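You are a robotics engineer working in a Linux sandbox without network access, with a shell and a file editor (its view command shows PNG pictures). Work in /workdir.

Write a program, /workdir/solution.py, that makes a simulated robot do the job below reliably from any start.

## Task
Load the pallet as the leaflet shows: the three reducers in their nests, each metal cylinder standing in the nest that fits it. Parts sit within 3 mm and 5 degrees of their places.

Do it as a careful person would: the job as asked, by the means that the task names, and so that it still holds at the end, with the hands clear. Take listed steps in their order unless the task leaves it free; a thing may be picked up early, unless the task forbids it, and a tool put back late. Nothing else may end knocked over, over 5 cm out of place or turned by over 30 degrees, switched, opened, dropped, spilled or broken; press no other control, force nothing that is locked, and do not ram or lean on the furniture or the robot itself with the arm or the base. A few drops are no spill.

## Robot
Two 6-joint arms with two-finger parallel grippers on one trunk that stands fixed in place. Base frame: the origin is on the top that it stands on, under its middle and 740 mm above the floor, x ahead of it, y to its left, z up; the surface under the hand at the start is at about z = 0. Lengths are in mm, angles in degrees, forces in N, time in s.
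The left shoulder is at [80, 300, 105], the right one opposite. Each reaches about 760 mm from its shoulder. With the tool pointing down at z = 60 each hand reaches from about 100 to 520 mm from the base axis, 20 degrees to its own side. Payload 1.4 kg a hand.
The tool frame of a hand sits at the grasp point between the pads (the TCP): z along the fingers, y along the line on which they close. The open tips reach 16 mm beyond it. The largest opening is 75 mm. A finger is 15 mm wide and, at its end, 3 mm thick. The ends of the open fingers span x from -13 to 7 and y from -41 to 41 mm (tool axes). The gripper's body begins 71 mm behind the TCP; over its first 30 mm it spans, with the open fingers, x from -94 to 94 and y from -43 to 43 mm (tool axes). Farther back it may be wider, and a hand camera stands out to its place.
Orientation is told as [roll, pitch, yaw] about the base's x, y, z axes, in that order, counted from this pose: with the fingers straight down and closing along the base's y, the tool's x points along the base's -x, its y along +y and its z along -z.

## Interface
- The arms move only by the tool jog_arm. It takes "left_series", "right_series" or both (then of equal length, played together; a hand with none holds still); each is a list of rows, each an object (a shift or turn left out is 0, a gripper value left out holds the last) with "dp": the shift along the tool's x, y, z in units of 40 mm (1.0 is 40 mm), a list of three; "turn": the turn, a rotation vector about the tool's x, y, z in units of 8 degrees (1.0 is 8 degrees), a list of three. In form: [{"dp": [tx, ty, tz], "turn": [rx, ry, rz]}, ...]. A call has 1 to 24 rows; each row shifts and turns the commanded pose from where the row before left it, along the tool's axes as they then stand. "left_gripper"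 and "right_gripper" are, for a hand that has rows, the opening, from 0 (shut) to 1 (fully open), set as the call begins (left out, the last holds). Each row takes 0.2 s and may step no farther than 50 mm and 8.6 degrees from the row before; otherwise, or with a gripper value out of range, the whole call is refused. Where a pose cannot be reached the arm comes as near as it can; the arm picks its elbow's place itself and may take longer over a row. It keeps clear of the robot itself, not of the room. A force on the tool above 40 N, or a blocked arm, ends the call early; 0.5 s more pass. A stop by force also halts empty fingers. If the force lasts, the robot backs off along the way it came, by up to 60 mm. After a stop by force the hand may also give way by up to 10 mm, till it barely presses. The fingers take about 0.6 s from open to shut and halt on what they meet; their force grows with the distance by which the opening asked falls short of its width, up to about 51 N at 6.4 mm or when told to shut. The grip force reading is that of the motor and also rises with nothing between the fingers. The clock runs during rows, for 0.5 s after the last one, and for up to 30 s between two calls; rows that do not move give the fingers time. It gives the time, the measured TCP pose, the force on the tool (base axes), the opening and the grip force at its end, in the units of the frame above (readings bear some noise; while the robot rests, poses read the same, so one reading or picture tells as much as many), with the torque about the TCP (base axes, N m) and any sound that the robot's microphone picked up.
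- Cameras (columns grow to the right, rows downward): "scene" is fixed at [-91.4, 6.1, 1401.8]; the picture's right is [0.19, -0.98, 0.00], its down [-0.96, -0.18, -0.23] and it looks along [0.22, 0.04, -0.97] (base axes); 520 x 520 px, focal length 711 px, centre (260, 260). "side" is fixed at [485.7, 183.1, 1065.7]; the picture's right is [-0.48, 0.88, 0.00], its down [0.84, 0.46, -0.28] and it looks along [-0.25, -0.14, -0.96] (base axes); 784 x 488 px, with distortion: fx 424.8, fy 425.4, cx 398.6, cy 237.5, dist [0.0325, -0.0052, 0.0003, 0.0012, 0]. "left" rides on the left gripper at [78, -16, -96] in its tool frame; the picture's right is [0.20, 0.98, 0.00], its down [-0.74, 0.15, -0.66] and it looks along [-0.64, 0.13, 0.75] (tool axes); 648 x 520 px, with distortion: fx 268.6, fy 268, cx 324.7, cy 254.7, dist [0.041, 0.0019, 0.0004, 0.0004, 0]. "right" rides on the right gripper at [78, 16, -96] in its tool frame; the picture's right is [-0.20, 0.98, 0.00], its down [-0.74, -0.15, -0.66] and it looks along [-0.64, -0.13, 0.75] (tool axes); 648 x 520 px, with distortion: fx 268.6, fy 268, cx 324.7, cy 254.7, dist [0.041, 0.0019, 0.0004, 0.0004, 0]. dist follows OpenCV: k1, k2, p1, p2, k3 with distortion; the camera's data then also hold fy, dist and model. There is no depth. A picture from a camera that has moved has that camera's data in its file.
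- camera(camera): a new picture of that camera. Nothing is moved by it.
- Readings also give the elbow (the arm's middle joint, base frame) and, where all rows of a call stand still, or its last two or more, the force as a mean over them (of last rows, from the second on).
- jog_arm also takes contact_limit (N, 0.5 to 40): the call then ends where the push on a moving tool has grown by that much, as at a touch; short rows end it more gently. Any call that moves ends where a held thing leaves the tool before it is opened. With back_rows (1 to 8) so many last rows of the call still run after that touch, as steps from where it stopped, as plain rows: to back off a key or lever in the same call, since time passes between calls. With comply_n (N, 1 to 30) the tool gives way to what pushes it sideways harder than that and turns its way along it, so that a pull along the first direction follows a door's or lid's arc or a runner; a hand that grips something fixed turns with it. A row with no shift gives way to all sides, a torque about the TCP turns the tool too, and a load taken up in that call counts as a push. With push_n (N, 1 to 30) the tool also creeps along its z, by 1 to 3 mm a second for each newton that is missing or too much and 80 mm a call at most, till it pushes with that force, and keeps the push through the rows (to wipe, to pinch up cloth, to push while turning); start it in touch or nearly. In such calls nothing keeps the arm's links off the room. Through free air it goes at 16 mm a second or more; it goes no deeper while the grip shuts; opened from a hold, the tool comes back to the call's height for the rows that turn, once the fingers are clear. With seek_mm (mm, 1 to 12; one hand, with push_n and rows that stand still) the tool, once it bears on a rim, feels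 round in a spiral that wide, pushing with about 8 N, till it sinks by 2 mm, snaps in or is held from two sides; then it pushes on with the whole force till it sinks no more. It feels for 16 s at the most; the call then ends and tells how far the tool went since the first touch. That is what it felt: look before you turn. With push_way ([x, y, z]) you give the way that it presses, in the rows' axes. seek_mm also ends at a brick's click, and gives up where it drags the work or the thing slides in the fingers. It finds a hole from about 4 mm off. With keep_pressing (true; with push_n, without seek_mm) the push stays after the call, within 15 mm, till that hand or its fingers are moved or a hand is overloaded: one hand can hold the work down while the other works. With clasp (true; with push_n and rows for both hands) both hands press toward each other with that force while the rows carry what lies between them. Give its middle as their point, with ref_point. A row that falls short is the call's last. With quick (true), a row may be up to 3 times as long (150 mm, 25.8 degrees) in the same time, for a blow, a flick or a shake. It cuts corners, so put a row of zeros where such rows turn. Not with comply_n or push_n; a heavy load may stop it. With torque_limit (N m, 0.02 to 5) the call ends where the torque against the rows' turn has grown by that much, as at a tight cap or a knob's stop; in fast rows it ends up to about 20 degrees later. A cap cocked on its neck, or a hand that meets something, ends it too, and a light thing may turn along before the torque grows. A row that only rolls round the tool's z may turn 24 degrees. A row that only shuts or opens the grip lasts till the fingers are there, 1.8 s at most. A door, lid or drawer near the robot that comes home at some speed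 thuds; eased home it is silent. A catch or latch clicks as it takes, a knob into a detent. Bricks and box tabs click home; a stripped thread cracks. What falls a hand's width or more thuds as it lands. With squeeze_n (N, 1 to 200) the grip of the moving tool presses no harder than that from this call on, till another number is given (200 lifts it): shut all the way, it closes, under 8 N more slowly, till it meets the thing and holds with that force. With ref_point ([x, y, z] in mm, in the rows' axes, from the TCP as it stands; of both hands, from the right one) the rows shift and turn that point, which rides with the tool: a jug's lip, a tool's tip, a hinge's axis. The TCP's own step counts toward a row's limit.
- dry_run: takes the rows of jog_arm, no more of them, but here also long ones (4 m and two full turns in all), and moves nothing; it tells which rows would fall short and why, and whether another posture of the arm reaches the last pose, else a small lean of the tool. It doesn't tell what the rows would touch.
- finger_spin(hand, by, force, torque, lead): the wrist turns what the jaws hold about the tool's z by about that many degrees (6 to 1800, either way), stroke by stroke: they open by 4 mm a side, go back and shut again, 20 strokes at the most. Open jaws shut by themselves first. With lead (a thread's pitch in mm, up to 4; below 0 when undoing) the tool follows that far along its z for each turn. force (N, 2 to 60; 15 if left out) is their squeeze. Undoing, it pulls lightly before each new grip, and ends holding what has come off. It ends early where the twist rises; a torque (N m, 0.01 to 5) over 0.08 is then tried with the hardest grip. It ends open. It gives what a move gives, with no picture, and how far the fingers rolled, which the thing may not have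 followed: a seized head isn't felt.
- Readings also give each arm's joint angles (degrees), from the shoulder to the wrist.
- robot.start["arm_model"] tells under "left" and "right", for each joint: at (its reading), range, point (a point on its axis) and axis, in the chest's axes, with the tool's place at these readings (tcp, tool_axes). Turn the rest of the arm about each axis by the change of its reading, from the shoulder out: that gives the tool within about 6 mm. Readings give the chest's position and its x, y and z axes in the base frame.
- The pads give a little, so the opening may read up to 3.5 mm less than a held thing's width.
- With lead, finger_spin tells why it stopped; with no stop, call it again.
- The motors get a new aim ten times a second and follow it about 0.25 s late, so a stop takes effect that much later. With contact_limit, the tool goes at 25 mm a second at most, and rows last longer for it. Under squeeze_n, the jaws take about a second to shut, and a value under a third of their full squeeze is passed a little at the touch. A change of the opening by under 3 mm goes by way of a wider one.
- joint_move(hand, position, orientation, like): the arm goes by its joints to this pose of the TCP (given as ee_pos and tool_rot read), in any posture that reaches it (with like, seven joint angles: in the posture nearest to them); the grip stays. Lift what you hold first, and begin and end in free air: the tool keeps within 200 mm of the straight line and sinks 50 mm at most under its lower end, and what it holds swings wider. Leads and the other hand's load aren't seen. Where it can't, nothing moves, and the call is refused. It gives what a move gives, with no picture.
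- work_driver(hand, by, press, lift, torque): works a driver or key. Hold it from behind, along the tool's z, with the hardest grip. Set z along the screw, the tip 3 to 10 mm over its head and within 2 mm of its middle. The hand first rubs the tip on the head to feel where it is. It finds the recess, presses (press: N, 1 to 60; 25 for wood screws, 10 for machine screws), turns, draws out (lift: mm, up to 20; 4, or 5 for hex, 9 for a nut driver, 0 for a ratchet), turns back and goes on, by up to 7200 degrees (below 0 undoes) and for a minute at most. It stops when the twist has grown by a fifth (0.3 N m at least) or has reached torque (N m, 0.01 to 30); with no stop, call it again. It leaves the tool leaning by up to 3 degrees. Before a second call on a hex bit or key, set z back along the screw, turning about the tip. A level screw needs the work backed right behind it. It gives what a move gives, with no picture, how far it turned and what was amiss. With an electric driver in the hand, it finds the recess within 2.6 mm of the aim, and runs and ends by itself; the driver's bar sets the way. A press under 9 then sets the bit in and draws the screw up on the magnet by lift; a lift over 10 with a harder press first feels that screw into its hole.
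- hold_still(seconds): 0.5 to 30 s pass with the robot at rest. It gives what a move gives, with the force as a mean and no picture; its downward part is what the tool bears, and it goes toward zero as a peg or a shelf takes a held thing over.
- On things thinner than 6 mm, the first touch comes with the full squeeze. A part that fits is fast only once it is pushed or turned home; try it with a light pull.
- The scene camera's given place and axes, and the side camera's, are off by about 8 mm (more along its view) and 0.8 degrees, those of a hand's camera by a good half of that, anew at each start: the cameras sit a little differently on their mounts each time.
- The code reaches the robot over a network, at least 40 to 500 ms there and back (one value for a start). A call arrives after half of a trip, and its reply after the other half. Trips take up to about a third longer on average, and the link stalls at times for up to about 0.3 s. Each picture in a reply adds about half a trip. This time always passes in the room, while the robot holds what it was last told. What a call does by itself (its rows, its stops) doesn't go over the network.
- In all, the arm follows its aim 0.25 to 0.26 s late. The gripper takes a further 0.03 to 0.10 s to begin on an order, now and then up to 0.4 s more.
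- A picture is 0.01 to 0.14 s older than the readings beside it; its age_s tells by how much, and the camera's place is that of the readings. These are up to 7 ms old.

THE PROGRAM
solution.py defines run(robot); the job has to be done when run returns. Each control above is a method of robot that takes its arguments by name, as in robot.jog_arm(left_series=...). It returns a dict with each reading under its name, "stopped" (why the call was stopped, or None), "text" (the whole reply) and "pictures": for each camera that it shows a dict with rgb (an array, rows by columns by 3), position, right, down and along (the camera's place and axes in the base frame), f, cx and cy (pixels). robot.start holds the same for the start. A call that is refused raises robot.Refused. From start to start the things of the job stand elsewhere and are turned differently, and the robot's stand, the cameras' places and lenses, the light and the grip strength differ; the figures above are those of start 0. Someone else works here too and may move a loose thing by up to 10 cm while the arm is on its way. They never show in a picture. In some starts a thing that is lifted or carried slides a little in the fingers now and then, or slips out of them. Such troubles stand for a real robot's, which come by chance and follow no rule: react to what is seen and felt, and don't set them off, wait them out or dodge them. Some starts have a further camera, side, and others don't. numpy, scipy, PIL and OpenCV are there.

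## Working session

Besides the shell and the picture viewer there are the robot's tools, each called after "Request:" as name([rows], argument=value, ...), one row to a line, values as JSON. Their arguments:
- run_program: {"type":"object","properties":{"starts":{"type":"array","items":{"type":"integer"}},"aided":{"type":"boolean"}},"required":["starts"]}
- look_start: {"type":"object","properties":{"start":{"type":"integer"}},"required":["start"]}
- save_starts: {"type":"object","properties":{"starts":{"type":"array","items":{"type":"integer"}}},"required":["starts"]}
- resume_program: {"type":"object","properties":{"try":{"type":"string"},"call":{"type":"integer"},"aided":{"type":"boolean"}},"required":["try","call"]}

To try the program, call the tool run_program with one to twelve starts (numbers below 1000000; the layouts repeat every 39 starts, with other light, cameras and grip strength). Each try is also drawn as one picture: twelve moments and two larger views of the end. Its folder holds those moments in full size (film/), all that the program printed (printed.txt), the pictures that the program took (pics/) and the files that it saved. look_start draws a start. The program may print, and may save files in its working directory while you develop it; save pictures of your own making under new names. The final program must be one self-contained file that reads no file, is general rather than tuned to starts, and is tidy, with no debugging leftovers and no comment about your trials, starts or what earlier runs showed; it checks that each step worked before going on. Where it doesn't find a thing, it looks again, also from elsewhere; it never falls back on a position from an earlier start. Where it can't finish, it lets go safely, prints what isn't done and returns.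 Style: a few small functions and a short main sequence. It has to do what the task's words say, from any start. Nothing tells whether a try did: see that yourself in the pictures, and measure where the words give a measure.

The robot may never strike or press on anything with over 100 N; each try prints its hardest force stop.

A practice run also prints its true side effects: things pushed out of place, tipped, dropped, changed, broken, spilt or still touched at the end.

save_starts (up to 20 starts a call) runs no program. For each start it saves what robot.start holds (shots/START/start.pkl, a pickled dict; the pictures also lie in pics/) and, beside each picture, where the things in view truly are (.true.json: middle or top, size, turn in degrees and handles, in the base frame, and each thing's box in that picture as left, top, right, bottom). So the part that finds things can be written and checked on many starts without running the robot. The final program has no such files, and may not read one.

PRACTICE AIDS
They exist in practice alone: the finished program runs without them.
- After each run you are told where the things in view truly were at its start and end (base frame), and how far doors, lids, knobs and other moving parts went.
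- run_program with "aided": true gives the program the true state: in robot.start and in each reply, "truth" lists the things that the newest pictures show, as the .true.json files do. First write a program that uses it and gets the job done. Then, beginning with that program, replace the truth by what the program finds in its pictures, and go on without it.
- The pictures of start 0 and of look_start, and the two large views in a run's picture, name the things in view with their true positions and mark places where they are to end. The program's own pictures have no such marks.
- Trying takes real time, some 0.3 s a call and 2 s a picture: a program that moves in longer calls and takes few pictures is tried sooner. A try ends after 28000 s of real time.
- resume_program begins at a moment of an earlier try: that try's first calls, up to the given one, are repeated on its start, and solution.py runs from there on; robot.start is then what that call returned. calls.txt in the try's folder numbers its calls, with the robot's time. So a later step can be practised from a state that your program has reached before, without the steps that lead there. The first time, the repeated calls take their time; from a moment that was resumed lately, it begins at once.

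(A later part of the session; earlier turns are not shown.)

```bash
cd /workdir && wc -l src/*.py && cat src/10_geometry.py src/20_shapes.py
```

```text
  114 src/10_geometry.py
  139 src/20_shapes.py
  143 src/30_view.py
  101 src/40_finding.py
  156 src/50_arm.py
  119 src/60_cell.py
  130 src/70_survey.py
   76 src/80_planning.py
  187 src/85_handling.py
   49 src/90_main.py
 1214 total
"""Loads the pallet as its leaflet shows.

Both hand cameras are first calibrated on the pallet's nests. Each part is then found by its outline and
colour, gripped, lined up over its nest by sight, lowered in and checked. Lengths are in mm, angles in degrees.
"""
from copy import copy
from dataclasses import dataclass

import cv2
import numpy as np
from scipy.ndimage import map_coordinates, maximum_filter
from scipy.optimize import least_squares
from scipy.spatial.distance import cdist
from scipy.spatial.transform import Rotation

inv, norm = np.linalg.inv, np.linalg.norm


# ---------------------------------------------------------------- poses

def pose(position=(0, 0, 0), turn=(0, 0, 0)):
    """The 4 x 4 pose with this position and rotation vector."""
    result = np.eye(4)
    result[:3, :3] = cv2.Rodrigues(np.radians(np.asarray(turn, float)))[0]
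    result[:3, 3] = position
    return result


def flat_pose(x, y, yaw=0.0, z=0.0):
    return pose((x, y, z), (0, 0, yaw))


def rotation_vector(frame):
    return Rotation.from_matrix(frame[:3, :3]).as_rotvec(degrees=True)


def apply(frame, points):
    return np.asarray(points) @ frame[:3, :3].T + frame[:3, 3]


def bearing(vector):
    return np.degrees(np.arctan2(vector[1], vector[0]))


def unit(vectors):
    return vectors / (norm(vectors, axis=-1, keepdims=True) + 1e-9)


def wrapped(angle):
    return (angle + 180) % 360 - 180


# ---------------------------------------------------------------- the arms' kinematics

SIDES = {"left": 1, "right": -1}
FINGERS_DOWN = np.diag([-1.0, 1, -1, 1])
LOWEST = np.array([-148, -88, 2, -88, 2, -118.0])
HIGHEST = np.array([173, 118, 175, 88, 178, 118.0])
SHOULDER_OUT, UPPER_ARM, FOREARM, WRIST_DROP = 20.0, 264.0, (245.0, 60.0), 74.0
WRIST_IN_TOOL = np.array([-44.0, 0, -166.3])


def arm_base(side):
    return np.array([60.0, 300.0 * SIDES[side], 105.0])


def tool_pose(position, yaw, tilt):
    """Fingers down, turned by yaw, and leaning so that they point ahead by tilt."""
    return pose(position, (0, 0, yaw)) @ pose(turn=(0, -tilt, 0)) @ FINGERS_DOWN


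def links(side, joints):
    """The frames of shoulder, elbow, forearm's end, wrist and tool."""
    sign = SIDES[side]
    shoulder = pose(arm_base(side), (0, 0, -sign * joints[0])) @ pose((SHOULDER_OUT, 0, 0), (0, joints[1], 0))
    elbow = shoulder @ pose((0, 0, UPPER_ARM), (0, joints[2] - 90, 0))
    forearm = elbow @ pose((FOREARM[0], 0, FOREARM[1]), (0, joints[3] - 90, 0))
    wrist = forearm @ pose((0, 0, -WRIST_DROP), (sign * (joints[4] - 90), 0, 0))
    tool = wrist @ pose(turn=(0, 0, sign * joints[5])) @ FINGERS_DOWN @ pose(-WRIST_IN_TOOL)
    return shoulder, elbow, forearm, wrist, tool


def forward(side, joints):
    return links(side, joints)[-1]


def inverse(side, tool):
    """The joint angles for a tool pose; they are NaN where it is too far away."""
    sign = SIDES[side]
    wrist = apply(tool, WRIST_IN_TOOL) - arm_base(side)
    swing = bearing(wrist)
    in_plane = flat_pose(0, 0, -swing) @ tool
    pitch, lean = np.arctan2(-in_plane[0, 2], -in_plane[2, 2]), np.degrees(np.arcsin(in_plane[1, 2]))
    roll = bearing((pose(turn=(-lean, 0, 0)) @ pose(turn=(0, -np.degrees(pitch), 0)) @ in_plane @ FINGERS_DOWN)[:, 0])
    out = norm(wrist[:2]) - SHOULDER_OUT + WRIST_DROP * np.sin(pitch)
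    up = wrist[2] + WRIST_DROP * np.cos(pitch)
    forearm = np.hypot(*FOREARM)
    cosine = (out ** 2 + up ** 2 - UPPER_ARM ** 2 - forearm ** 2) / (2 * UPPER_ARM * forearm)
    if abs(cosine) > 1:
        return np.full(6, np.nan)
    bend = np.arccos(cosine)
    shoulder = np.degrees(np.arctan2(out, up) - np.arctan2(forearm * np.sin(bend), UPPER_ARM + forearm * cosine))
    elbow = np.degrees(bend + np.arctan2(FOREARM[1], FOREARM[0]))
    return np.array([-sign * swing, shoulder, elbow, np.degrees(pitch) + 180 - shoulder - elbow,
                     90 + sign * lean, sign * roll])


def joint_room(joints):
    """How far the joints are from their stops and the elbow from being straight; negative if out of reach."""
    if np.isnan(joints).any():
        return -90.0
    return min((joints - LOWEST).min(), (HIGHEST - joints).min(), (joints[2] - 24) / 2)


# ---------------------------------------------------------------- the things of the job
# A tube is (x, y, inner radius, outer radius, bottom, top) in its thing's frame, whose origin is on the table.
# An outline is an array of edge points, each with its place, its tangent and the way out of the material.

UP = np.array([0, 0, 1.0])
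PLATE_TOP, NEST_TOP, NEST_BORE, NEST_RADIUS, CHAMFER = 8.0, 26.0, 25.7, 33.4, 2.0
PLATE_LENGTH, PLATE_WIDTH, BAR_WIDTH, BAR_TOP = 385.0, 109.4, 24.0, 32.0
NESTS = {letter: np.array([-116.5 + 83 * i, 8.0, PLATE_TOP]) for i, letter in enumerate("ABCD")}
BAR, YELLOW = np.array([(BAR_WIDTH / 2 - PLATE_LENGTH / 2, y, BAR_TOP) for y in (-45, 0, 45)]), (35, 62)
LEAFLET_WIDTH, LEAFLET_DEPTH, LEAFLET_HEIGHT, LEAFLET_LEAN = 420.0, 193.0, 265.0, 138.0


@dataclass(frozen=True)
class Part:
    name: str
    nest: str
    radius: float
    height: float
    rim: float           # how high the rim of its hole is above the plate
    hue: tuple = None    # from, to; None for grey metal
    bore: float = 0.0    # radius of a reducer's hole

    @property
    def opening(self):
        return min(2 * self.radius + 22, OPEN)

    def grip(self, tilt):
        """The pose of the tool that holds this part, with the finger tips clear of the rim when it is seated."""
        tips = max(self.rim + (2 if self.bore else 4), self.height - 30) + FINGER_BACK * np.sin(np.radians(tilt))
        return tool_pose(tips * UP, 0, tilt) @ pose((0, 0, -FINGER_TIP))

    def outline(self, eye):
        return silhouette(self.tubes, eye)

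    def rims(self, count=8):
        return np.concatenate([circle(z * UP, self.radius, count=count)[:, 0] for z in (0, self.height)])

    @property
    def tubes(self):
        top, radius, bore = self.height, self.radius, self.bore
        if bore:
            return np.array([(0, 0, bore, 24, 0, 1), (0, 0, bore, 25, 1, 18), (0, 0, bore, radius, 18, top - CHAMFER),
                             (0, 0, bore + CHAMFER, radius, top - CHAMFER, top)])
        return np.array([(0, 0, 0, radius - 1, 0, 1), (0, 0, 0, radius, 1, top - 1), (0, 0, 0, radius - 1, top - 1, top)])


# In the order of the leaflet's steps; nest A is the one beside the yellow bar.
PARTS = [Part("blue reducer", "A", 29, 32, rim=18, hue=(195, 250), bore=20.7),
         Part("red reducer", "B", 29, 32, rim=18, hue=(-20, 12), bore=13.2),
         Part("green reducer", "D", 29, 32, rim=18, hue=(105, 170), bore=16.7),
         Part("steel cylinder", "A", 20, 58, rim=32),
         Part("copper cylinder", "B", 12.5, 75, rim=32, hue=(10, 32)),
         Part("aluminium cylinder", "C", 25, 70, rim=18),
         Part("brass cylinder", "D", 16, 65, rim=32, hue=(32, 62))]
NEST_TUBES = np.array([(x, y, NEST_BORE + widened, NEST_RADIUS, bottom, top) for x, y, _ in NESTS.values()
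                       for widened, bottom, top in ((0, PLATE_TOP, NEST_TOP - CHAMFER),
                                                    (CHAMFER, NEST_TOP - CHAMFER, NEST_TOP))])


def circle(centre, radius, outward=(1, 1), count=48, span=360):
    """A level arc around the x axis' direction; outward gives the way out as (radial, up)."""
    angles = np.radians((np.arange(count) + 0.5) / count * span - span / 2)
    radial = np.c_[np.cos(angles), np.sin(angles), np.zeros(count)]
    return np.stack([centre + radius * radial, np.cross(UP, radial), outward[0] * radial + outward[1] * UP], 1)


def segment(start, end, outward, count):
    start, end = np.array(start, float), np.array(end, float)
    places = start + (np.arange(count)[:, None] + 0.5) / count * (end - start)
    return np.stack(np.broadcast_arrays(places, unit(end - start), np.array(outward, float)), 1)


def crosses(points, eye, tubes, since=0.0):
    """Which lines from these points to the eye pass through a tube; since < 0 prolongs them behind the points."""
    x, y, inner, outer, bottom, top = np.reshape(tubes, (-1, 6)).T[:, :, None]
    dx, dy, dz = (eye - points).T + 1e-9
    x, y = points[:, 0] - x, points[:, 1] - y
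    ends = (bottom - points[:, 2]) / dz, (top - points[:, 2]) / dz
    first, last = np.maximum(np.minimum(*ends), since), np.minimum(np.maximum(*ends), 1)
    nearest = np.clip(-(x * dx + y * dy) / (dx ** 2 + dy ** 2), first, last)
    at_first, at_last, least = (np.hypot(x + t * dx, y + t * dy) for t in (first, last, nearest))
    return ((first < last) & (least < outer) & (np.maximum(at_first, at_last) > inner)).any(0)


def silhouette(tubes, eye):
    """The edges at which these tubes stand out against what is behind them."""
    edges = []
    for x, y, inner, outer, bottom, top in tubes:
        for radius, outward in ((outer, 1), (inner, -1))[:2 if inner else 1]:
            edges += [circle((x, y, bottom), radius, (outward, -1)), circle((x, y, top), radius, (outward, 1))]
        to_eye = eye[:2] - (x, y)
        if norm(to_eye) > outer and top - bottom > 5:
            for turn in np.array([-1, 1]) * np.arccos(outer / norm(to_eye)) + np.radians(bearing(to_eye)):
                out = np.array([np.cos(turn), np.sin(turn), 0])
                edges.append(segment(outer * out + (x, y, bottom), outer * out + (x, y, top), out, int(top - bottom) // 4))
    edges = np.concatenate(edges)
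    return edges[~crosses(edges[:, 0] + 0.05 * edges[:, 2], eye, tubes, since=-1)]


def pallet_outline(eye):
    """The nests' silhouettes, the plate's far edges and the bar's foot, all pointing to their brighter side."""
    end, half, bar = PLATE_LENGTH / 2, PLATE_WIDTH / 2, BAR_WIDTH - PLATE_LENGTH / 2
    edges = [silhouette(NEST_TUBES, eye)]
    for y in (-half, half):
        if eye[1] * np.sign(y) < half:
            edges.append(segment((bar, y, PLATE_TOP), (end, y, PLATE_TOP), (0, -np.sign(y), 0), 40))
    if eye[0] < end:
        edges.append(segment((end, -half, PLATE_TOP), (end, half, PLATE_TOP), (-1, 0, 0), 12))
    if eye[0] > bar:
        edges.append(segment((bar, -half, PLATE_TOP), (bar, half, PLATE_TOP), (1, 0, 0), 12))
    edges = np.concatenate(edges)
    return edges[~crosses(edges[:, 0] + 0.05 * edges[:, 2] + 0.1 * UP, eye, NEST_TUBES)]


# The finger's cross-sections in the tool frame: z, x of its front edge, thickness. Its back edge is straight.
FINGER_BACK, FINGER_TIP, OPEN = 7.7, 16.0, 75.0
FINGER = np.array([(12.3, -7.2, 1.8), (6.3, -12.9, 2.9), (-3.7, -20.8, 4.6), (-13.7, -27.4, 6.3), (-28.7, -37.7, 12.2),
                   (-52, -68, 24), (-71, -94, 24)])
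GRIPPER_BODY = np.array([(x, y, z) for x in (-94, -60, -25, 10) for y in (-45, -15, 15, 45) for z in (-69, -105)])
# The robot's camera post with its foot, and the arms' feet.
FIXTURES = np.array([(0, 0, 0, 52, 0, 110), (0, 0, 0, 28, 0, 900), (60, 300, 0, 48, 0, 150), (60, -300, 0, 48, 0, 150)])


def finger_corners(width, sign):
    """The four corners of each cross-section of one finger."""
    return np.array([[(x, sign * (width / 2 + y), z) for x in (FINGER_BACK, front) for y in (0, thickness)]
                     for z, front, thickness in FINGER])


def finger_outline(width):
    edges = []
    for sign in (-1, 1):
        corners = finger_corners(width, sign)
        edges.append(segment(corners[0, 0], corners[0, 1], (1, 0, 1), 3))
        for near, far in zip(corners[:4], corners[1:5]):
            edges += [segment(near[1], far[1], (0, sign, 0), 6), segment(near[2], far[2], (0, -sign, 0), 6)]
    return np.concatenate(edges)
```

```bash
cd /workdir && cat src/30_view.py src/40_finding.py
```

```text
# ---------------------------------------------------------------- pictures

@dataclass
class Fit:
    frame: np.ndarray     # the pose at which the outline lies on the picture's edges
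    share: float          # how much of the visible outline found its edge
    count: int            # how many of its points did
    weight: np.ndarray    # information matrix of a small shift and turn of that pose


def camera_pose(picture):
    frame = pose(picture["position"])
    axes = np.array([picture["right"], picture["down"], picture["along"]])
    frame[:3, :3] = Rotation.from_matrix(axes.T).as_matrix()
    return frame


class View:
    """An undistorted picture, the pose of its camera and a mask of what the robot itself hides in it."""

    def __init__(self, picture):
        self.focal = np.array([picture["f"], picture.get("fy", picture["f"])])
        self.centre = np.array([picture["cx"], picture["cy"]])
        matrix = np.array([[self.focal[0], 0, self.centre[0]], [0, self.focal[1], self.centre[1]], [0, 0, 1]])
        distortion = np.array(picture.get("dist", np.zeros(5)), float)
        rgb = np.asarray(picture["rgb"], np.float32)
        self.image = cv2.GaussianBlur(cv2.undistort(rgb, matrix, distortion), (0, 0), 0.6)
        inside = cv2.undistort(np.ones(rgb.shape[:2], np.uint8), matrix, distortion)
        self.hidden = 1 - cv2.erode(inside, np.ones((7, 7)), borderValue=0)
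        self.pose = camera_pose(picture)

    @property
    def eye(self):
        return self.pose[:3, 3]

    def pixels(self, points):
        local = apply(inv(self.pose), points)
        depth = np.maximum(local[..., 2:], 1e-3)
        return np.clip(local[..., :2] / depth * self.focal + self.centre, -1e4, 1e4)

    def sample(self, layer, pixels):
        """The layer's values at the nearest pixels; the picture's border stands for all beyond it."""
        index = np.rint(pixels).astype(int)
        return layer[index[..., 1].clip(0, layer.shape[0] - 1), index[..., 0].clip(0, layer.shape[1] - 1)]

    def shows(self, points):
        return self.sample(self.hidden, self.pixels(points)) == 0

    def hide(self, corners, margin=3):
        """Masks the convex body with these corners."""
        corners = np.reshape(corners, (-1, 3))
        corners = corners[apply(inv(self.pose), corners)[:, 2] > 15]
        if len(corners) > 2:
            hull = cv2.convexHull(self.pixels(corners).astype(np.int32))
            cv2.fillConvexPoly(self.hidden, hull, 1)
            cv2.polylines(self.hidden, [hull], True, 1, 2 * margin + 1)

    def project(self, edges):
        """Pixels and outward normals of an outline given in the base frame."""
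        pixels = self.pixels(edges[..., 0, :])
        along = unit(self.pixels(edges[..., 0, :] + 0.1 * edges[..., 1, :]) - pixels)
        normals = along[..., ::-1] * (-1, 1)
        outward = self.pixels(edges[..., 0, :] + 0.1 * edges[..., 2, :]) - pixels
        return pixels, normals * np.where((outward * normals).sum(-1, keepdims=True) < 0, -1, 1)

    def edge_field(self, blur):
        """Each pixel's edge direction as a doubled angle, near 1 in size on clean edges of any contrast."""
        shade = np.log(self.image + 25)
        gradient = cv2.Sobel(shade, -1, 1, 0, scale=1 / 8) + 1j * cv2.Sobel(shade, -1, 0, 1, scale=1 / 8)
        square = (gradient ** 2).mean(2)
        layers = cv2.GaussianBlur(np.dstack([square.real, square.imag, (abs(gradient) ** 2).mean(2)]), (0, 0), 1)
        field = cv2.GaussianBlur(layers[..., :2] / (layers[..., 2:] + 0.02 ** 2), (0, 0), blur)
        return (field[..., 0] + 1j * field[..., 1]) * (1 - self.hidden)

    def agreement(self, field, edges):
        """For each point of an outline, how well the picture's edges run along it, and whether it is in view."""
        pixels = self.pixels(edges[..., 0, :])
        along = unit(self.pixels(edges[..., 0, :] + edges[..., 1, :]) - pixels)
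        agrees = -(self.sample(field, pixels) * (along[..., 0] - 1j * along[..., 1]) ** 2).real
        return agrees, self.sample(self.hidden, pixels) == 0

    def search(self, outline, frame, pivot, ranges, blur):
        """The pose near frame at which the outline agrees best; ranges lists the shifts and turns about pivot to try."""
        changes = np.stack(np.meshgrid(*ranges), -1).reshape(-1, 6)
        frames = np.array([pivot @ pose(by[:3], by[3:]) @ inv(pivot) @ frame for by in changes])
        edges, field = outline(apply(inv(frame), self.eye)), self.edge_field(blur)
        return frames[np.argmax([self.agreement(field, placed(tried, edges))[0].sum() for tried in frames])]

    def nearest_edges(self, pixels, normals, reach, signed):
        """How far along each normal the best edge lies, and its contrast. Signed edges get brighter outward."""
        steps = np.arange(-reach - 1, reach + 1.1, 0.5)
        across = normals[:, None, None, ::-1] * (-1, 1) * np.arange(-2, 3)[:, None]
        places = pixels[:, None, None] + normals[:, None, None] * steps[:, None, None] + across
        profile = np.stack([map_coordinates(layer, [places[..., 1], places[..., 0]], order=1, mode="nearest").mean(2)
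                            for layer in np.moveaxis(self.image, 2, 0)], -1)
        slope, steps = profile[:, 2:] - profile[:, :-2], steps[1:-1]
        slope = slope.mean(2) if signed else norm(slope, axis=2) / np.sqrt(3)
        peaks = (slope[:, 1:-1] >= slope[:, :-2]) & (slope[:, 1:-1] >= slope[:, 2:])
        best = np.argmax(peaks * slope[:, 1:-1] * np.exp(-(steps[1:-1] / reach) ** 2), 1) + 1
        before, peak, after = (slope[np.arange(len(best)), best + i] for i in (-1, 0, 1))
        shift = np.clip((before - after) / np.minimum(before - 2 * peak + after, -1e-6) / 4, -0.5, 0.5)
        return steps[best] + shift, peak * peaks.any(1)

    def fit(self, outline, frame, doubt, pivot=None, reaches=(6, 4, 3, 2, 2), signed=False, in_front=()):
        """Moves a thing from frame till its outline lies on the picture's edges.

        outline gives the edges for an eye in the thing's frame. doubt tells how far frame may be off, as shifts
        along and turns about the axes of pivot. in_front lists tubes in the base frame that may hide it.
        """
        pivot = frame if pivot is None else pivot
        doubt, change = np.array(doubt, float), np.zeros(6)

        def moved(by):
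            return pivot @ pose(by[:3], by[3:]) @ inv(pivot) @ frame

        for reach in reaches:
            local = outline(apply(inv(moved(change)), self.eye))
            edges = placed(moved(change), local)
            pixels, normals = self.project(edges)
            seen = (self.sample(self.hidden, pixels) == 0) & ~crosses(edges[:, 0], self.eye, in_front)
            if seen.sum() < 12:
                return Fit(frame, 0.0, 0, np.zeros((6, 6)))
            points, pixels, normals = local[seen, 0], pixels[seen], normals[seen]
            offsets, contrast = self.nearest_edges(pixels, normals, reach, signed)
            slopes = np.stack([((self.pixels(apply(moved(change + 0.01 * step), points)) - pixels) * normals).sum(1)
                               for step in np.eye(6)], 1) / 0.01
            step, misses = np.zeros(6), offsets
            for scale in np.geomspace(reach, max(reach / 5, 0.5), 6):
                weights = np.clip((contrast - 2) / 6, 0, 1) / (1 + (misses / scale) ** 2) ** 2 / max(scale, 0.7) ** 2
                weight = slopes.T * weights @ slopes
                step = np.linalg.solve(weight + np.diag(doubt ** -2), slopes.T @ (weights * offsets) - change / doubt ** 2)
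                misses = offsets - slopes @ step
            change += step
        found = (abs(misses) < 0.8) & (contrast > 3)
        return Fit(moved(change), found.mean(), found.sum(), weight)


def placed(frame, edges):
    result = edges @ frame[:3, :3].T
    result[..., 0, :] += frame[:3, 3]
    return result


# ---------------------------------------------------------------- finding things on the table

CELL = 5.0
TABLE = np.stack(np.meshgrid(np.arange(-60, 760, CELL), np.arange(-800, 800, CELL), 0, indexing="ij"), -1)[:, :, 0]


def sketch(radius, bottom, top, bore):
    """The main edges of an upright round thing for an eye on its +x side."""
    edges = [circle((0, 0, top), radius, count=16), circle((0, 0, bottom), radius, count=8, span=160)]
    edges += [segment((0, y, bottom), (0, y, top), UP, int(top - bottom) // 10) for y in (-radius, radius)]
    return np.concatenate(edges + [circle((0, 0, top), bore, count=12)] * (bore > 0))


def facing(view, spots, vectors):
    """Copies of these vectors, one for each spot, turned so that their x points to the camera."""
    x, y = unit(view.eye[:2] - spots[:, :2]).T
    turns = np.array([[x, y, 0 * x], [-y, x, 0 * x], [0 * x, 0 * x, 1 + 0 * x]], np.float32)
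    return np.moveaxis(np.tensordot(vectors.astype(np.float32), turns, 1), -1, 0)


def edge_score(view, edges, spots):
    """How well the picture shows this sketch at each spot, from 0 to 1."""
    edges = facing(view, spots, edges[:, :2])
    edges[:, :, 0] += spots[:, None]
    agrees, seen = view.agreement(view.edge_field(1.0), edges)
    return np.maximum(agrees.sum(1) / np.maximum(seen.sum(1), 0.7 * seen.shape[1]), 0)


def coloured(view, hue):
    """Which pixels have a clear colour within this range of hues, or none if the range is None."""
    shade, saturation, _ = cv2.split(cv2.cvtColor(view.image + 5, cv2.COLOR_RGB2HSV))
    if hue is None:
        return saturation < 0.3
    return ((shade - hue[0]) % 360 < hue[1] - hue[0]) & (saturation > 0.35)


def best_match(pattern, yaws):
    """The best score and flat pose of a pattern of (layer over the table, points at which to read it)."""
    matches = []
    for yaw in yaws:
        score = sum(np.roll(layer, -np.rint(shift[:2] / CELL).astype(int), (0, 1))
                    for layer, points in pattern for shift in apply(flat_pose(0, 0, yaw), points))
        matches.append((score.max(), *TABLE.reshape(-1, 3)[score.argmax(), :2], yaw))
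    score, *place = max(matches)
    return score, flat_pose(*place)


def guess_pallet(view):
    """Where a picture best shows four nests in a row with the yellow bar at their end; a full match scores 5.5."""
    rings = np.zeros(TABLE.shape[:2], np.float32)
    seen = view.shows(TABLE + NEST_TOP * UP)
    rings[seen] = edge_score(view, sketch(NEST_RADIUS, PLATE_TOP, NEST_TOP, NEST_BORE + 1), TABLE[seen])
    yellow = view.sample(coloured(view, YELLOW), view.pixels(TABLE + BAR_TOP * UP)) & seen
    yellow = cv2.blur(maximum_filter(yellow.astype(np.float32), 3), (3, 3))
    return best_match([(maximum_filter(rings, 3), list(NESTS.values())), (yellow / 2, BAR)], range(0, 360, 3))


def find_leaflet(views):
    """The middle of the leaflet's foot: from all sides its leaning face is bright, and the room around it is dark."""
    pattern, half = [], LEAFLET_WIDTH / 2
    for z, inside, outside in ((0, [], np.linspace(-half, half, 12)), (8, np.linspace(8 - half, half - 8, 12), []),
                               *((z, [8 - half, 0, half - 8], [-8 - half, 8 + half]) for z in (30, 70, 110, 160))):
        pixels = [view.pixels(TABLE + z * UP) for view in views]
        seen = np.array([view.sample(view.hidden, at) == 0 for view, at in zip(views, pixels)])
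        shade = np.array([view.sample(np.log(view.image.min(2) + 25), at) for view, at in zip(views, pixels)])
        layer = ((shade - np.log(100)) * seen).sum(0) / (seen.sum(0) + 1)
        x = z * LEAFLET_LEAN / LEAFLET_HEIGHT if z else -8
        pattern += [(sign * layer, [(x, y, z) for y in ys]) for sign, ys in ((1, inside), (-1, outside)) if len(ys)]
    return best_match(pattern, range(-45, 46))[1]


def colour_score(view, part, spots):
    """The share of a part's top and side that has its colour, were it to stand at each spot."""
    top = circle(part.height * UP, (part.radius + part.bore) / 2, count=6)
    side = circle(0.7 * part.height * UP, part.radius, count=3, span=120)
    pixels = view.pixels(facing(view, spots, np.r_[top[:, 0], side[:, 0]]) + spots[:, None])
    seen = view.sample(view.hidden, pixels) == 0
    return (view.sample(coloured(view, part.hue), pixels) & seen).sum(1) / np.maximum(seen.sum(1), 1)


def likeness(view, part, spots):
    """How much the picture looks as if this part stood at each spot, from 0 to 1."""
    score = colour_score(view, part, spots)
    score[score < 0.4] = 0
    edges = sketch(part.radius, 18 * (part.bore > 0), part.height, part.bore)
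    score[score > 0] *= edge_score(view, edges, spots[score > 0])
    return score


def evidence(views, part, free):
    """For each free spot of the table, the mean likeness in those pictures that show it."""
    total, weights = np.zeros(free.shape), np.full(free.shape, 0.2)
    for view in views:
        weight, score = np.zeros(free.shape), np.zeros(free.shape)
        weight[free] = view.sight(TABLE[free])
        score[weight > 0] = likeness(view, part, TABLE[weight > 0])
        total += weight * (score + 2 * maximum_filter(score, 3)) / 3
        weights += weight
    return total / weights
```

```bash
cd /workdir && cat src/50_arm.py src/60_cell.py
```

```text
# ---------------------------------------------------------------- moving an arm

FRICTION = np.array([0.45, 1.25, 1.2, 1.35, 1.2, 1.2])    # how far each joint trails its command
ROW_SHIFT, ROW_TURN = 30.0, 5.5


class Trouble(Exception):
    """A step did not go as it should."""


class Arm:
    """One arm. Joint angles here are the true ones, that is the readings plus their calibrated offsets."""

    def __init__(self, robot, side):
        self.robot, self.side = robot, side
        self.offsets = np.zeros(6)
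        self.lag = np.array([-FRICTION, FRICTION])    # command minus reading, after moving down and up
        self.read(robot.start)
        self.command = forward(side, self.readings)
        self.given_mount = inv(self.command) @ camera_pose(robot.start["pictures"][side])
        self.mount = self.given_mount
        self.part = self.held = None                  # what it holds, and the pose of that in the tool frame
        self.first_view = HandView(robot.start["pictures"][side], self)

    @property
    def joints(self):
        return self.readings + self.offsets

    @property
    def tool(self):
        return forward(self.side, self.joints)

    def read(self, reply):
        tool = pose(reply[self.side + "_ee_pos"])
        tool[:3, :3] = Rotation.from_euler("xyz", reply[self.side + "_tool_rot"], degrees=True).as_matrix()
        self.readings = inverse(self.side, tool @ FINGERS_DOWN)
        self.opening = reply[self.side + "_grip_width"]

    def series(self, commands):
        """The rows that lead from the commanded pose through these joint readings."""
        tools = [self.command] + [forward(self.side, joints) for joints in commands]
        steps = [inv(before) @ after for before, after in zip(tools, tools[1:])]
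        return {self.side + "_series": [{"dp": (step[:3, 3] / 40).tolist(), "turn": (rotation_vector(step) / 8).tolist()}
                                        for step in steps]}

    def allows(self, poses):
        """Whether the arm would pass through these joint angles without shying away from the robot's body."""
        return "would fall short" not in self.robot.dry_run(**self.series(np.array(poses) - self.offsets))["text"]

    def jog(self, commands):
        for first in range(0, len(commands), 24):
            batch = commands[first:first + 24]
            reply = self.robot.jog_arm(**self.series(batch))
            self.command = forward(self.side, batch[-1])
            self.read(reply)
            if reply["stopped"]:
                self.command_present_pose()
                raise Trouble(f"the {self.side} arm was stopped: {reply['stopped']}")

    def command_present_pose(self):
        """After a stop the commanded pose is unknown, so it is set anew."""
        self.command = forward(self.side, self.readings + self.lag.mean(0))
        angles = Rotation.from_matrix((self.command @ FINGERS_DOWN)[:3, :3]).as_euler("xyz", degrees=True)
        self.read(self.robot.joint_move(hand=self.side, position=self.command[:3, 3].tolist(),
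                                        orientation=angles.tolist(), like=np.insert(self.readings, 2, 0).tolist()))

    def set_opening(self, opening):
        self.read(self.robot.jog_arm(**{self.side + "_gripper": opening / OPEN},
                                     **{self.side + "_series": [{"dp": [0, 0, 0]}]}))

    def move(self, joints, pace=1.0, free=True):
        """Goes to these joint angles, leading each joint by its lag; in free air it learns the lags from its miss."""
        if self.room(joints) < 0:
            raise Trouble(f"a pose is out of the {self.side} arm's reach")
        start, goal = self.readings, joints - self.offsets
        way = goal - start
        rising, moving, each = (way > 0).astype(int), np.tanh(abs(way) / 0.1), np.arange(6)
        rest = self.lag.mean(0)
        lead = rest + (self.lag[rising, each] - rest) * moving
        steps = [inv(forward(self.side, start + way * t)) @ forward(self.side, start + way * (t + 0.1))
                 for t in (0, 0.45, 0.9)]
        length = 10 * max(max(norm(step[:3, 3]) / ROW_SHIFT, norm(rotation_vector(step)) / ROW_TURN) for step in steps)
        shares = np.linspace(0, 1, int(length / pace) + 3)[1:]
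        self.jog([start + lead + way * share for share in shares] + [goal + lead, goal + rest])
        miss = np.clip(goal - self.readings, -2, 2) * moving * free
        self.lag[rising, each] += 0.9 * miss
        self.lag[1 - rising, each] += 0.3 * miss * (abs(way) > 0.5)

    def reach(self, tool, tolerance=0.8, pace=0.5):
        for _ in range(3):
            self.move(inverse(self.side, tool), pace)
            if norm(self.tool[:3, 3] - tool[:3, 3]) < tolerance:
                break

    def room(self, joints):
        return joint_room(joints - self.offsets)

    def raised(self, tool, height):
        """The joint angles for the tool that much higher, leaning outward as far as it must to get there."""
        position = tool[:3, 3]
        axis = unit(np.cross(position - arm_base(self.side), UP))
        for lean in range(0, 30, 4):
            joints = inverse(self.side, pose(position + height * UP, lean * axis) @ pose(-position) @ tool)
            if self.room(joints) > 5:
                break
        return joints

    def look(self):
        picture = self.robot.camera(camera=self.side)["pictures"][self.side]
        self.readings = inverse(self.side, camera_pose(picture) @ inv(self.given_mount))
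        return HandView(picture, self)

    def sight(self, joints, points):
        """How well the camera would see these points from there, from 0 to 1."""
        view = copy(self.first_view)
        view.pose = forward(self.side, joints) @ self.mount
        return view.sight(points)

    def spheres(self, joints, opening):
        """Centres and radii of spheres that fill forearm and hand."""
        _, elbow, forearm, wrist, tool = links(self.side, joints)
        fingers = np.concatenate([finger_corners(opening, sign) for sign in (-1, 1)])
        hand = np.concatenate([np.linspace(fingers[:, :2], fingers[:, 2:], 5).reshape(-1, 3), GRIPPER_BODY,
                               [(x, y * (opening / 2 + 1), FINGER_TIP) for x in (-4, FINGER_BACK) for y in (-1, 1)]])
        if self.part:
            hand = np.concatenate([hand, apply(self.held, self.part.rims())])
        stalk = np.linspace(self.mount[:3, 3], (-44, 0, -125), 4)
        return np.concatenate([np.c_[np.linspace(elbow[:3, 3], forearm[:3, 3], 5), np.full(5, 50)],
                               np.c_[apply(wrist, [(0, 0, 0), (45, 0, 0)]), (45, 45)],
                               np.c_[apply(tool, stalk), (22, 15, 15, 40)],
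                               np.c_[apply(tool, hand), np.zeros(len(hand))]])


class HandView(View):
    def __init__(self, picture, arm):
        super().__init__(picture)
        self.arm, self.readings, self.opening, self.border = arm, arm.readings, arm.opening, self.hidden
        self.update()

    def update(self):
        """Places the camera, and masks the gripper, by the arm's present calibration."""
        self.tool = forward(self.arm.side, self.readings + self.arm.offsets)
        self.pose, self.hidden = self.tool @ self.arm.mount, self.border.copy()
        for sign in (-1, 1):
            corners = apply(self.tool, finger_corners(self.opening, sign))
            for section in range(len(corners) - 1):
                self.hide(corners[section:section + 2])
        self.hide(apply(self.tool, GRIPPER_BODY))

    def sight(self, points):
        """How well the picture shows what stands at these points, from 0 to 1."""
        whole = self.shows(points[:, None] + [(0, 0, 60), (20, 0, 0), (-20, 0, 0), (0, 20, 0), (0, -20, 0)]).all(1)
        free = ~crosses(points + 20 * UP, self.eye, FIXTURES)
        return whole * free * np.clip((750 - norm(points - self.eye, axis=1)) / 520, 0, 1) ** 2


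# ---------------------------------------------------------------- the workplace, and ways through it

PARKED = np.array([0, -42, 116, 82, 90, 0.0])
# Shoulder, elbow and wrist angles that hold the hand high, from near the arm's foot to far out.
FOLDED, HALFWAY, UNFOLDED = np.array([(-35, 110, 82.0), (-3, 94, 76), (26, 65, 70)])
SAFE_GAP = 20.0


def tucked(joints):
    return np.r_[joints[0], FOLDED, 90, joints[5]]


def box_gaps(points, frame, low, high):
    local = apply(inv(frame), points)
    return np.maximum(low - local, local - high).max(1)


class Cell:
    """The two arms and what is known of the things around them."""

    def __init__(self, robot):
        self.robot = robot
        self.arms = [Arm(robot, side) for side in SIDES]
        self.pallet = self.leaflet = None
        self.feet = {}       # where each part stands
        self.seated = []
        self.widths = dict.fromkeys(SIDES, 450.0)    # how far to either side the room is known to be free
        self.random = np.random.default_rng(0)

    def other(self, arm):
        return self.arms[self.arms[0] is arm]

    def nearest_arm(self, point):
        return self.arms[int(point[1] < 0)]

    def seat(self, part):
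        return apply(self.pallet, NESTS[part.nest])

    def note(self, part, foot):
        self.feet[part] = foot
        side = self.nearest_arm(foot).side
        self.widths[side] = max(self.widths[side], abs(foot[1]) + 130)

    def free(self, spots, radius, but=()):
        """Whether something of this radius could stand on each of these spots."""
        spheres = np.insert(spots.reshape(-1, 3) + 5 * UP, 3, radius, axis=1)
        return (self.gaps(spheres, but) > 0).reshape(spots.shape[:-1])

    def tubes(self, but=()):
        return np.reshape([(x, y, 0, part.radius, z, z + part.height)
                           for part, (x, y, z) in self.feet.items() if part not in but], (-1, 6))

    def gaps(self, spheres, but=()):
        """How far each sphere is from the nearest thing that stands in the room."""
        points = spheres[:, :3]
        x, y, _, radius, _, top = np.concatenate([FIXTURES, self.tubes(but)]).T[:, :, None]
        gaps = [*np.maximum(np.hypot(points[:, 0] - x, points[:, 1] - y) - radius, points[:, 2] - top)]
        if self.pallet is not None and "pallet" not in but:
            corner = np.array([PLATE_LENGTH / 2, PLATE_WIDTH / 2, BAR_TOP])
            gaps.append(box_gaps(points, self.pallet, -corner, corner))
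        if self.leaflet is not None:
            half = LEAFLET_WIDTH / 2
            face = apply(inv(self.leaflet), points) @ unit(np.array([-LEAFLET_HEIGHT, 0, LEAFLET_LEAN]))
            box = box_gaps(points, self.leaflet, (0, -half, -99), (LEAFLET_DEPTH, half, LEAFLET_HEIGHT))
            gaps.append(np.maximum(face, box) - 5)
        return np.min(gaps, 0) - spheres[:, 3]

    def clearance(self, arm, joints, opening=OPEN, but=()):
        """The least gap between the arm and anything else; the table counts from 10 mm below its top."""
        spheres = arm.spheres(joints, opening)
        other = self.other(arm).spheres(self.other(arm).joints, OPEN)
        apart = cdist(spheres[:, :3], other[:, :3]) - spheres[:, 3:] - other[:, 3]
        walls = np.minimum(spheres[:, 2] + 10, self.widths[arm.side] - abs(spheres[:, 1])) - spheres[:, 3]
        return min(self.gaps(spheres, but).min(), apart.min(), walls.min())

    def travel(self, arm, goal):
        """Takes the raised hand to these joint angles; where the direct way is tight, it folds in first."""
        start = arm.joints

        def least_gap(stops):
            way = np.concatenate([np.linspace(*pair, 10)[1:] for pair in zip([start] + stops, stops)])
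            return min(self.clearance(arm, joints, arm.opening) for joints in way)

        routes = [[goal], [tucked(start), goal], [tucked(goal), goal], [tucked(start), tucked(goal), goal]]
        route = max(routes, key=lambda stops: min(least_gap(stops), SAFE_GAP) - len(stops))
        if least_gap(route) < 0:
            raise Trouble(f"the {arm.side} arm has no free way")
        for joints in route:
            arm.move(joints)

    def park(self, arm):
        if abs(arm.joints - PARKED).max() > 8:
            self.travel(arm, PARKED)

    def look_around(self, arm, points, count, choice=300):
        """Pictures from those of many high poses that together show these points best."""
        self.park(self.other(arm))
        farthest, outward = (HALFWAY, -15) if self.leaflet is None else (UNFOLDED, -70)
        draws = self.random.uniform((outward, 0, 60, -105), (70, 1, 120, 105), (choice, 4))
        poses = [np.r_[swing, FOLDED + (farthest - FOLDED) * out, lean, roll] for swing, out, lean, roll in draws]
        poses = [joints for joints in poses if self.clearance(arm, joints) > SAFE_GAP]
        sights = np.array([arm.sight(joints, points) for joints in poses])
        chosen, unseen = [], np.ones(len(points))
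        for _ in range(count):
            best = np.argmax(sights @ unseen)
            chosen.append(poses[best])
            unseen *= 1 - 0.7 * sights[best]
            sights[best] = 0
        views = []
        while chosen:
            self.travel(arm, chosen.pop(np.argmin(norm(np.array(chosen) - arm.joints, axis=1))))
            views.append(arm.look())
        return views

    def fixed_views(self):
        return [View(self.robot.camera(camera=name)["pictures"][name])
                for name in self.robot.start["pictures"] if name not in SIDES]
```

```bash
cd /workdir && cat src/70_survey.py src/80_planning.py
```

```text
# ---------------------------------------------------------------- calibration and survey

OFFSET_DOUBT = np.array([1, 1, 1, 3, 3, 1.5])
MOUNT_DOUBT = np.array([1, 1, 1.5, 0.4, 0.4, 0.4])
PLAY = np.array([0.8, 0.8, 0.8, 0.2, 0.2, 0.2])    # of a hand camera's pose around what the calibration predicts


def calibrate_mount(arm, views):
    """Finds the camera's true place on the hand from where the open fingers lie in its pictures."""
    view = copy(arm.first_view)
    view.image = np.percentile([seen.image for seen in views], 85, axis=0).astype(np.float32)
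    view.pose, view.hidden = arm.given_mount, view.border
    fingers = finger_outline(arm.opening)
    shifts = [np.arange(-12, 13, 2), np.arange(-12, 13, 2), np.arange(-15, 16, 5), 0, 0, 0]
    frame = view.search(lambda eye: fingers, np.eye(4), view.pose, shifts, blur=2)
    fit = view.fit(lambda eye: fingers, frame, (5, 5, 5, 0.4, 0.4, 0.4), reaches=(5, 4, 3, 2), signed=True)
    arm.mount = inv(fit.frame) @ arm.given_mount
    return fit.share


def sight_pallet(view, pallet, turn):
    """Fits the pallet in a picture whose camera may be turned by so many degrees from its believed pose."""
    turns = np.linspace(-turn, turn, 2 * int(turn) + 1)
    pallet = view.search(pallet_outline, pallet, view.pose, [0, 0, 0, turns, turns, turns[::3] / 2], blur=2)
    return view.fit(pallet_outline, pallet, (30, 30, 30, 4, 4, 4), view.pose, (7, 6, 4, 3, 2, 2), signed=True)


def calibrate_arms(cell, sightings):
    """Finds the joints' offsets, the cameras' mounts and the pallet's place that agree best with all sightings."""
    mounts, pallet = [arm.mount for arm in cell.arms], cell.pallet

    def misses(guess):
        cell.pallet = pallet @ flat_pose(*guess[:3])
        result = []
        for arm, mount, (offsets, change) in zip(cell.arms, mounts, guess[3:].reshape(2, 2, 6)):
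            arm.offsets, arm.mount = offsets, mount @ pose(change[:3], change[3:])
            result += [offsets / OFFSET_DOUBT, change / MOUNT_DOUBT]
        for view, seen, weight in sightings:
            miss = cell.pallet @ inv(seen)
            miss = inv(forward(view.arm.side, view.readings + view.arm.offsets) @ view.arm.mount) @ miss
            result.append(weight @ np.r_[miss[:3, 3], rotation_vector(miss)])
        return np.concatenate(result)

    rough = least_squares(misses, np.zeros(27), loss="soft_l1", f_scale=2)
    return misses(least_squares(misses, rough.x, loss="cauchy", f_scale=2).x)


def sightings_of(pallet, views, turn):
    sightings = []
    for view in views:
        view.update()
        if view.sight(apply(pallet, list(NESTS.values()))).sum() > 0.8:
            fit = sight_pallet(view, pallet, turn)
            if fit.share > 0.7 and fit.count > 180:
                spread = 4 * inv(fit.weight + 1e-6 * np.eye(6)) + np.diag(PLAY ** 2)
                sightings.append((view, inv(view.pose) @ fit.frame, np.linalg.cholesky(inv(spread)).T))
    return sightings


def sweep(cell, count):
    """Hand camera pictures of all of the table that is within reach."""
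    views, spots = [], TABLE[::5, ::5].reshape(-1, 3)
    for arm in cell.arms:
        near = (norm((spots - arm_base(arm.side))[:, :2], axis=1) < 600) & (spots[:, 1] * SIDES[arm.side] > -50)
        views += cell.look_around(arm, spots[near], count)
    return views


def find_pallet(cell, views):
    """Looks for the pallet with the fixed cameras, with the arms in other poses, and at last in these views."""
    guesses = [guess_pallet(view) for view in cell.fixed_views()]
    for arm in cell.arms * 2:
        if max(score for score, _ in guesses) < 4.2:
            cell.look_around(arm, TABLE[40:41, 160], 1, choice=20)
            guesses += [guess_pallet(view) for view in cell.fixed_views()]
    if max(score for score, _ in guesses) < 4.2:
        guesses += [guess_pallet(view) for view in views]
    score, cell.pallet = max(guesses, key=lambda guess: guess[0])
    if score < 2.5:
        raise Trouble("the pallet was not found")


def calibrate(cell, views):
    """Calibrates both arms on the pallet, and adds the pictures that it takes for this to views."""
    for arm in cell.arms:
        calibrate_mount(arm, [view for view in views if view.arm is arm])
    sightings = sightings_of(cell.pallet, views, 9)
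    for arm in cell.arms[::-1]:
        for attempt in range(8):
            if attempt < 2 or sum(view.arm is arm for view, _, _ in sightings) < 3:
                views += cell.look_around(arm, apply(cell.pallet, [*NESTS.values(), BAR[1]]), 1, choice=60)
                sightings += sightings_of(cell.pallet, views[-1:], 9)
    if len({view.arm for view, _, _ in sightings}) < 2:
        raise Trouble("a hand camera does not see the pallet")
    calibrate_arms(cell, sightings)
    for view in views:
        view.update()


def find_part(cell, part, views):
    """Finds where a part stands. A doubtful place gets a closer look; if none holds, the table is swept again."""
    cell.feet.pop(part, None)
    free = cell.free(TABLE, part.radius - 10)
    for attempt in range(8):
        scores = evidence(views, part, free)
        spot = TABLE.reshape(-1, 3)[scores.argmax()]
        near = norm(TABLE - spot, axis=2) < 25
        if 0.12 < scores.max() < 0.42:
            closer = cell.look_around(cell.nearest_arm(spot), spot[None], 2)
            scores = evidence(closer, part, free & near) * 1.5
            views += closer
        if scores.max() >= 0.42:
            return cell.note(part, TABLE.reshape(-1, 3)[scores.argmax()])
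        free &= ~near
        if attempt % 3 == 2:
            views += sweep(cell, 4)
    raise Trouble(f"the {part.name} was not found")


def survey(cell):
    for arm in cell.arms:
        arm.move(PARKED)
    views = sweep(cell, 8)
    find_pallet(cell, views)
    calibrate(cell, views)
    cell.leaflet = find_leaflet(views)
    for part in sorted(PARTS, key=lambda part: (part.hue is None, -part.radius)):
        find_part(cell, part, views)


# ---------------------------------------------------------------- choosing arm and grip

TILTS = (-3, 4, 11, 18, 25, 32, 39)
CARRY_HEIGHT, LOOK_DISTANCE, RELAY_COST = 105.0, 115.0, 5.0


@dataclass
class Stance:
    """How an arm holds a part that stands somewhere."""
    cost: float
    arm: Arm
    frame: np.ndarray    # the part's pose
    grip: np.ndarray     # the tool's pose in that

    def backed(self, distance):
        return self.frame @ self.grip @ pose((0, 0, -distance))


def best_stance(cell, arm, part, foot, grip):
    """The way to turn the hand about a part that keeps it clearest of the joints' stops and of other things."""
    in_nest = foot[2] > PLATE_TOP / 2
    but = [part] + in_nest * ["pallet", *(other for other in cell.seated if other.nest == part.nest)]
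    cramped = norm(FIXTURES[:, :2] - foot[:2], axis=1).min() < 190
    best, ahead = Stance(np.inf, arm, pose(foot), grip), bearing(foot - arm_base(arm.side))
    for turn in sorted(range(-110, 111, 10), key=abs):
        stance = Stance(abs(turn) / 70, arm, pose(foot, (0, 0, ahead + turn)), grip)
        tool = stance.backed(0)
        low = [inverse(arm.side, pose(height * UP) @ tool) for height in (part.rim + 12 if in_nest else 20, 0)]
        if stance.cost > best.cost or min(map(arm.room, low)) < 4:
            continue
        high = [arm.raised(stance.backed(LOOK_DISTANCE), 0), arm.raised(tool, CARRY_HEIGHT), arm.raised(stance.backed(50), 0)]
        if min(map(arm.room, high)) < 4:
            continue
        gap = min(cell.clearance(arm, joints, part.opening, but) for joints in high + low)
        stance.cost += 50 / gap + 15 / min(map(arm.room, low)) if gap > 3 else np.inf
        if stance.cost < best.cost and (not cramped or arm.allows([tucked(high[0])] + high + low)):
            best = stance
    return best


def best_transfer(cell, part, start, goal, arms):
    """The cheapest way for one of these arms to take a part from start to goal: its cost and first stance."""
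    options = []
    for arm in arms:
        for tilt in TILTS:
            stance = best_stance(cell, arm, part, start, part.grip(tilt))
            if stance.cost < np.inf:
                options.append((stance.cost + best_stance(cell, arm, part, goal, stance.grip).cost + abs(tilt - 18) / 8, stance))
    return min(options, key=lambda option: option[0], default=(np.inf, None))


def open_spots(cell, part, arms):
    """Free spots of the table, the roomiest and handiest for these arms first."""
    spots = TABLE[30:115:4, 60:-60:4].reshape(-1, 3)
    room = cell.gaps(np.insert(spots + 5 * UP, 3, part.radius, axis=1), [part])
    stretch = np.max([abs(norm((spots - arm_base(arm.side))[:, :2], axis=1) - 300) for arm in arms], 0)
    order = np.argsort(stretch / 60 + 100 / np.maximum(room, 1))
    return spots[order][room[order] > 15]


def plan(cell, part):
    """The stance for picking a part up, and where to set it down on the way, if no arm does well in one go."""
    start, seat = cell.feet[part], cell.seat(part)
    cost, stance = best_transfer(cell, part, start, seat, cell.arms)
    options = [(cost, stance, None)]
    if cost > 2 * RELAY_COST:
        giver, taker = (best_transfer(cell, part, foot, foot, cell.arms)[1] for foot in (start, seat))
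        for spot in open_spots(cell, part, [giver.arm, taker.arm])[:24:3] if giver and taker else []:
            cost, stance = best_transfer(cell, part, start, spot, [giver.arm])
            options.append((cost + best_transfer(cell, part, spot, seat, [taker.arm])[0], stance, spot))
    cost, stance, spot = min(options, key=lambda option: option[0])
    if cost == np.inf:
        raise Trouble(f"no arm can take the {part.name} to its nest")
    return stance, spot
```

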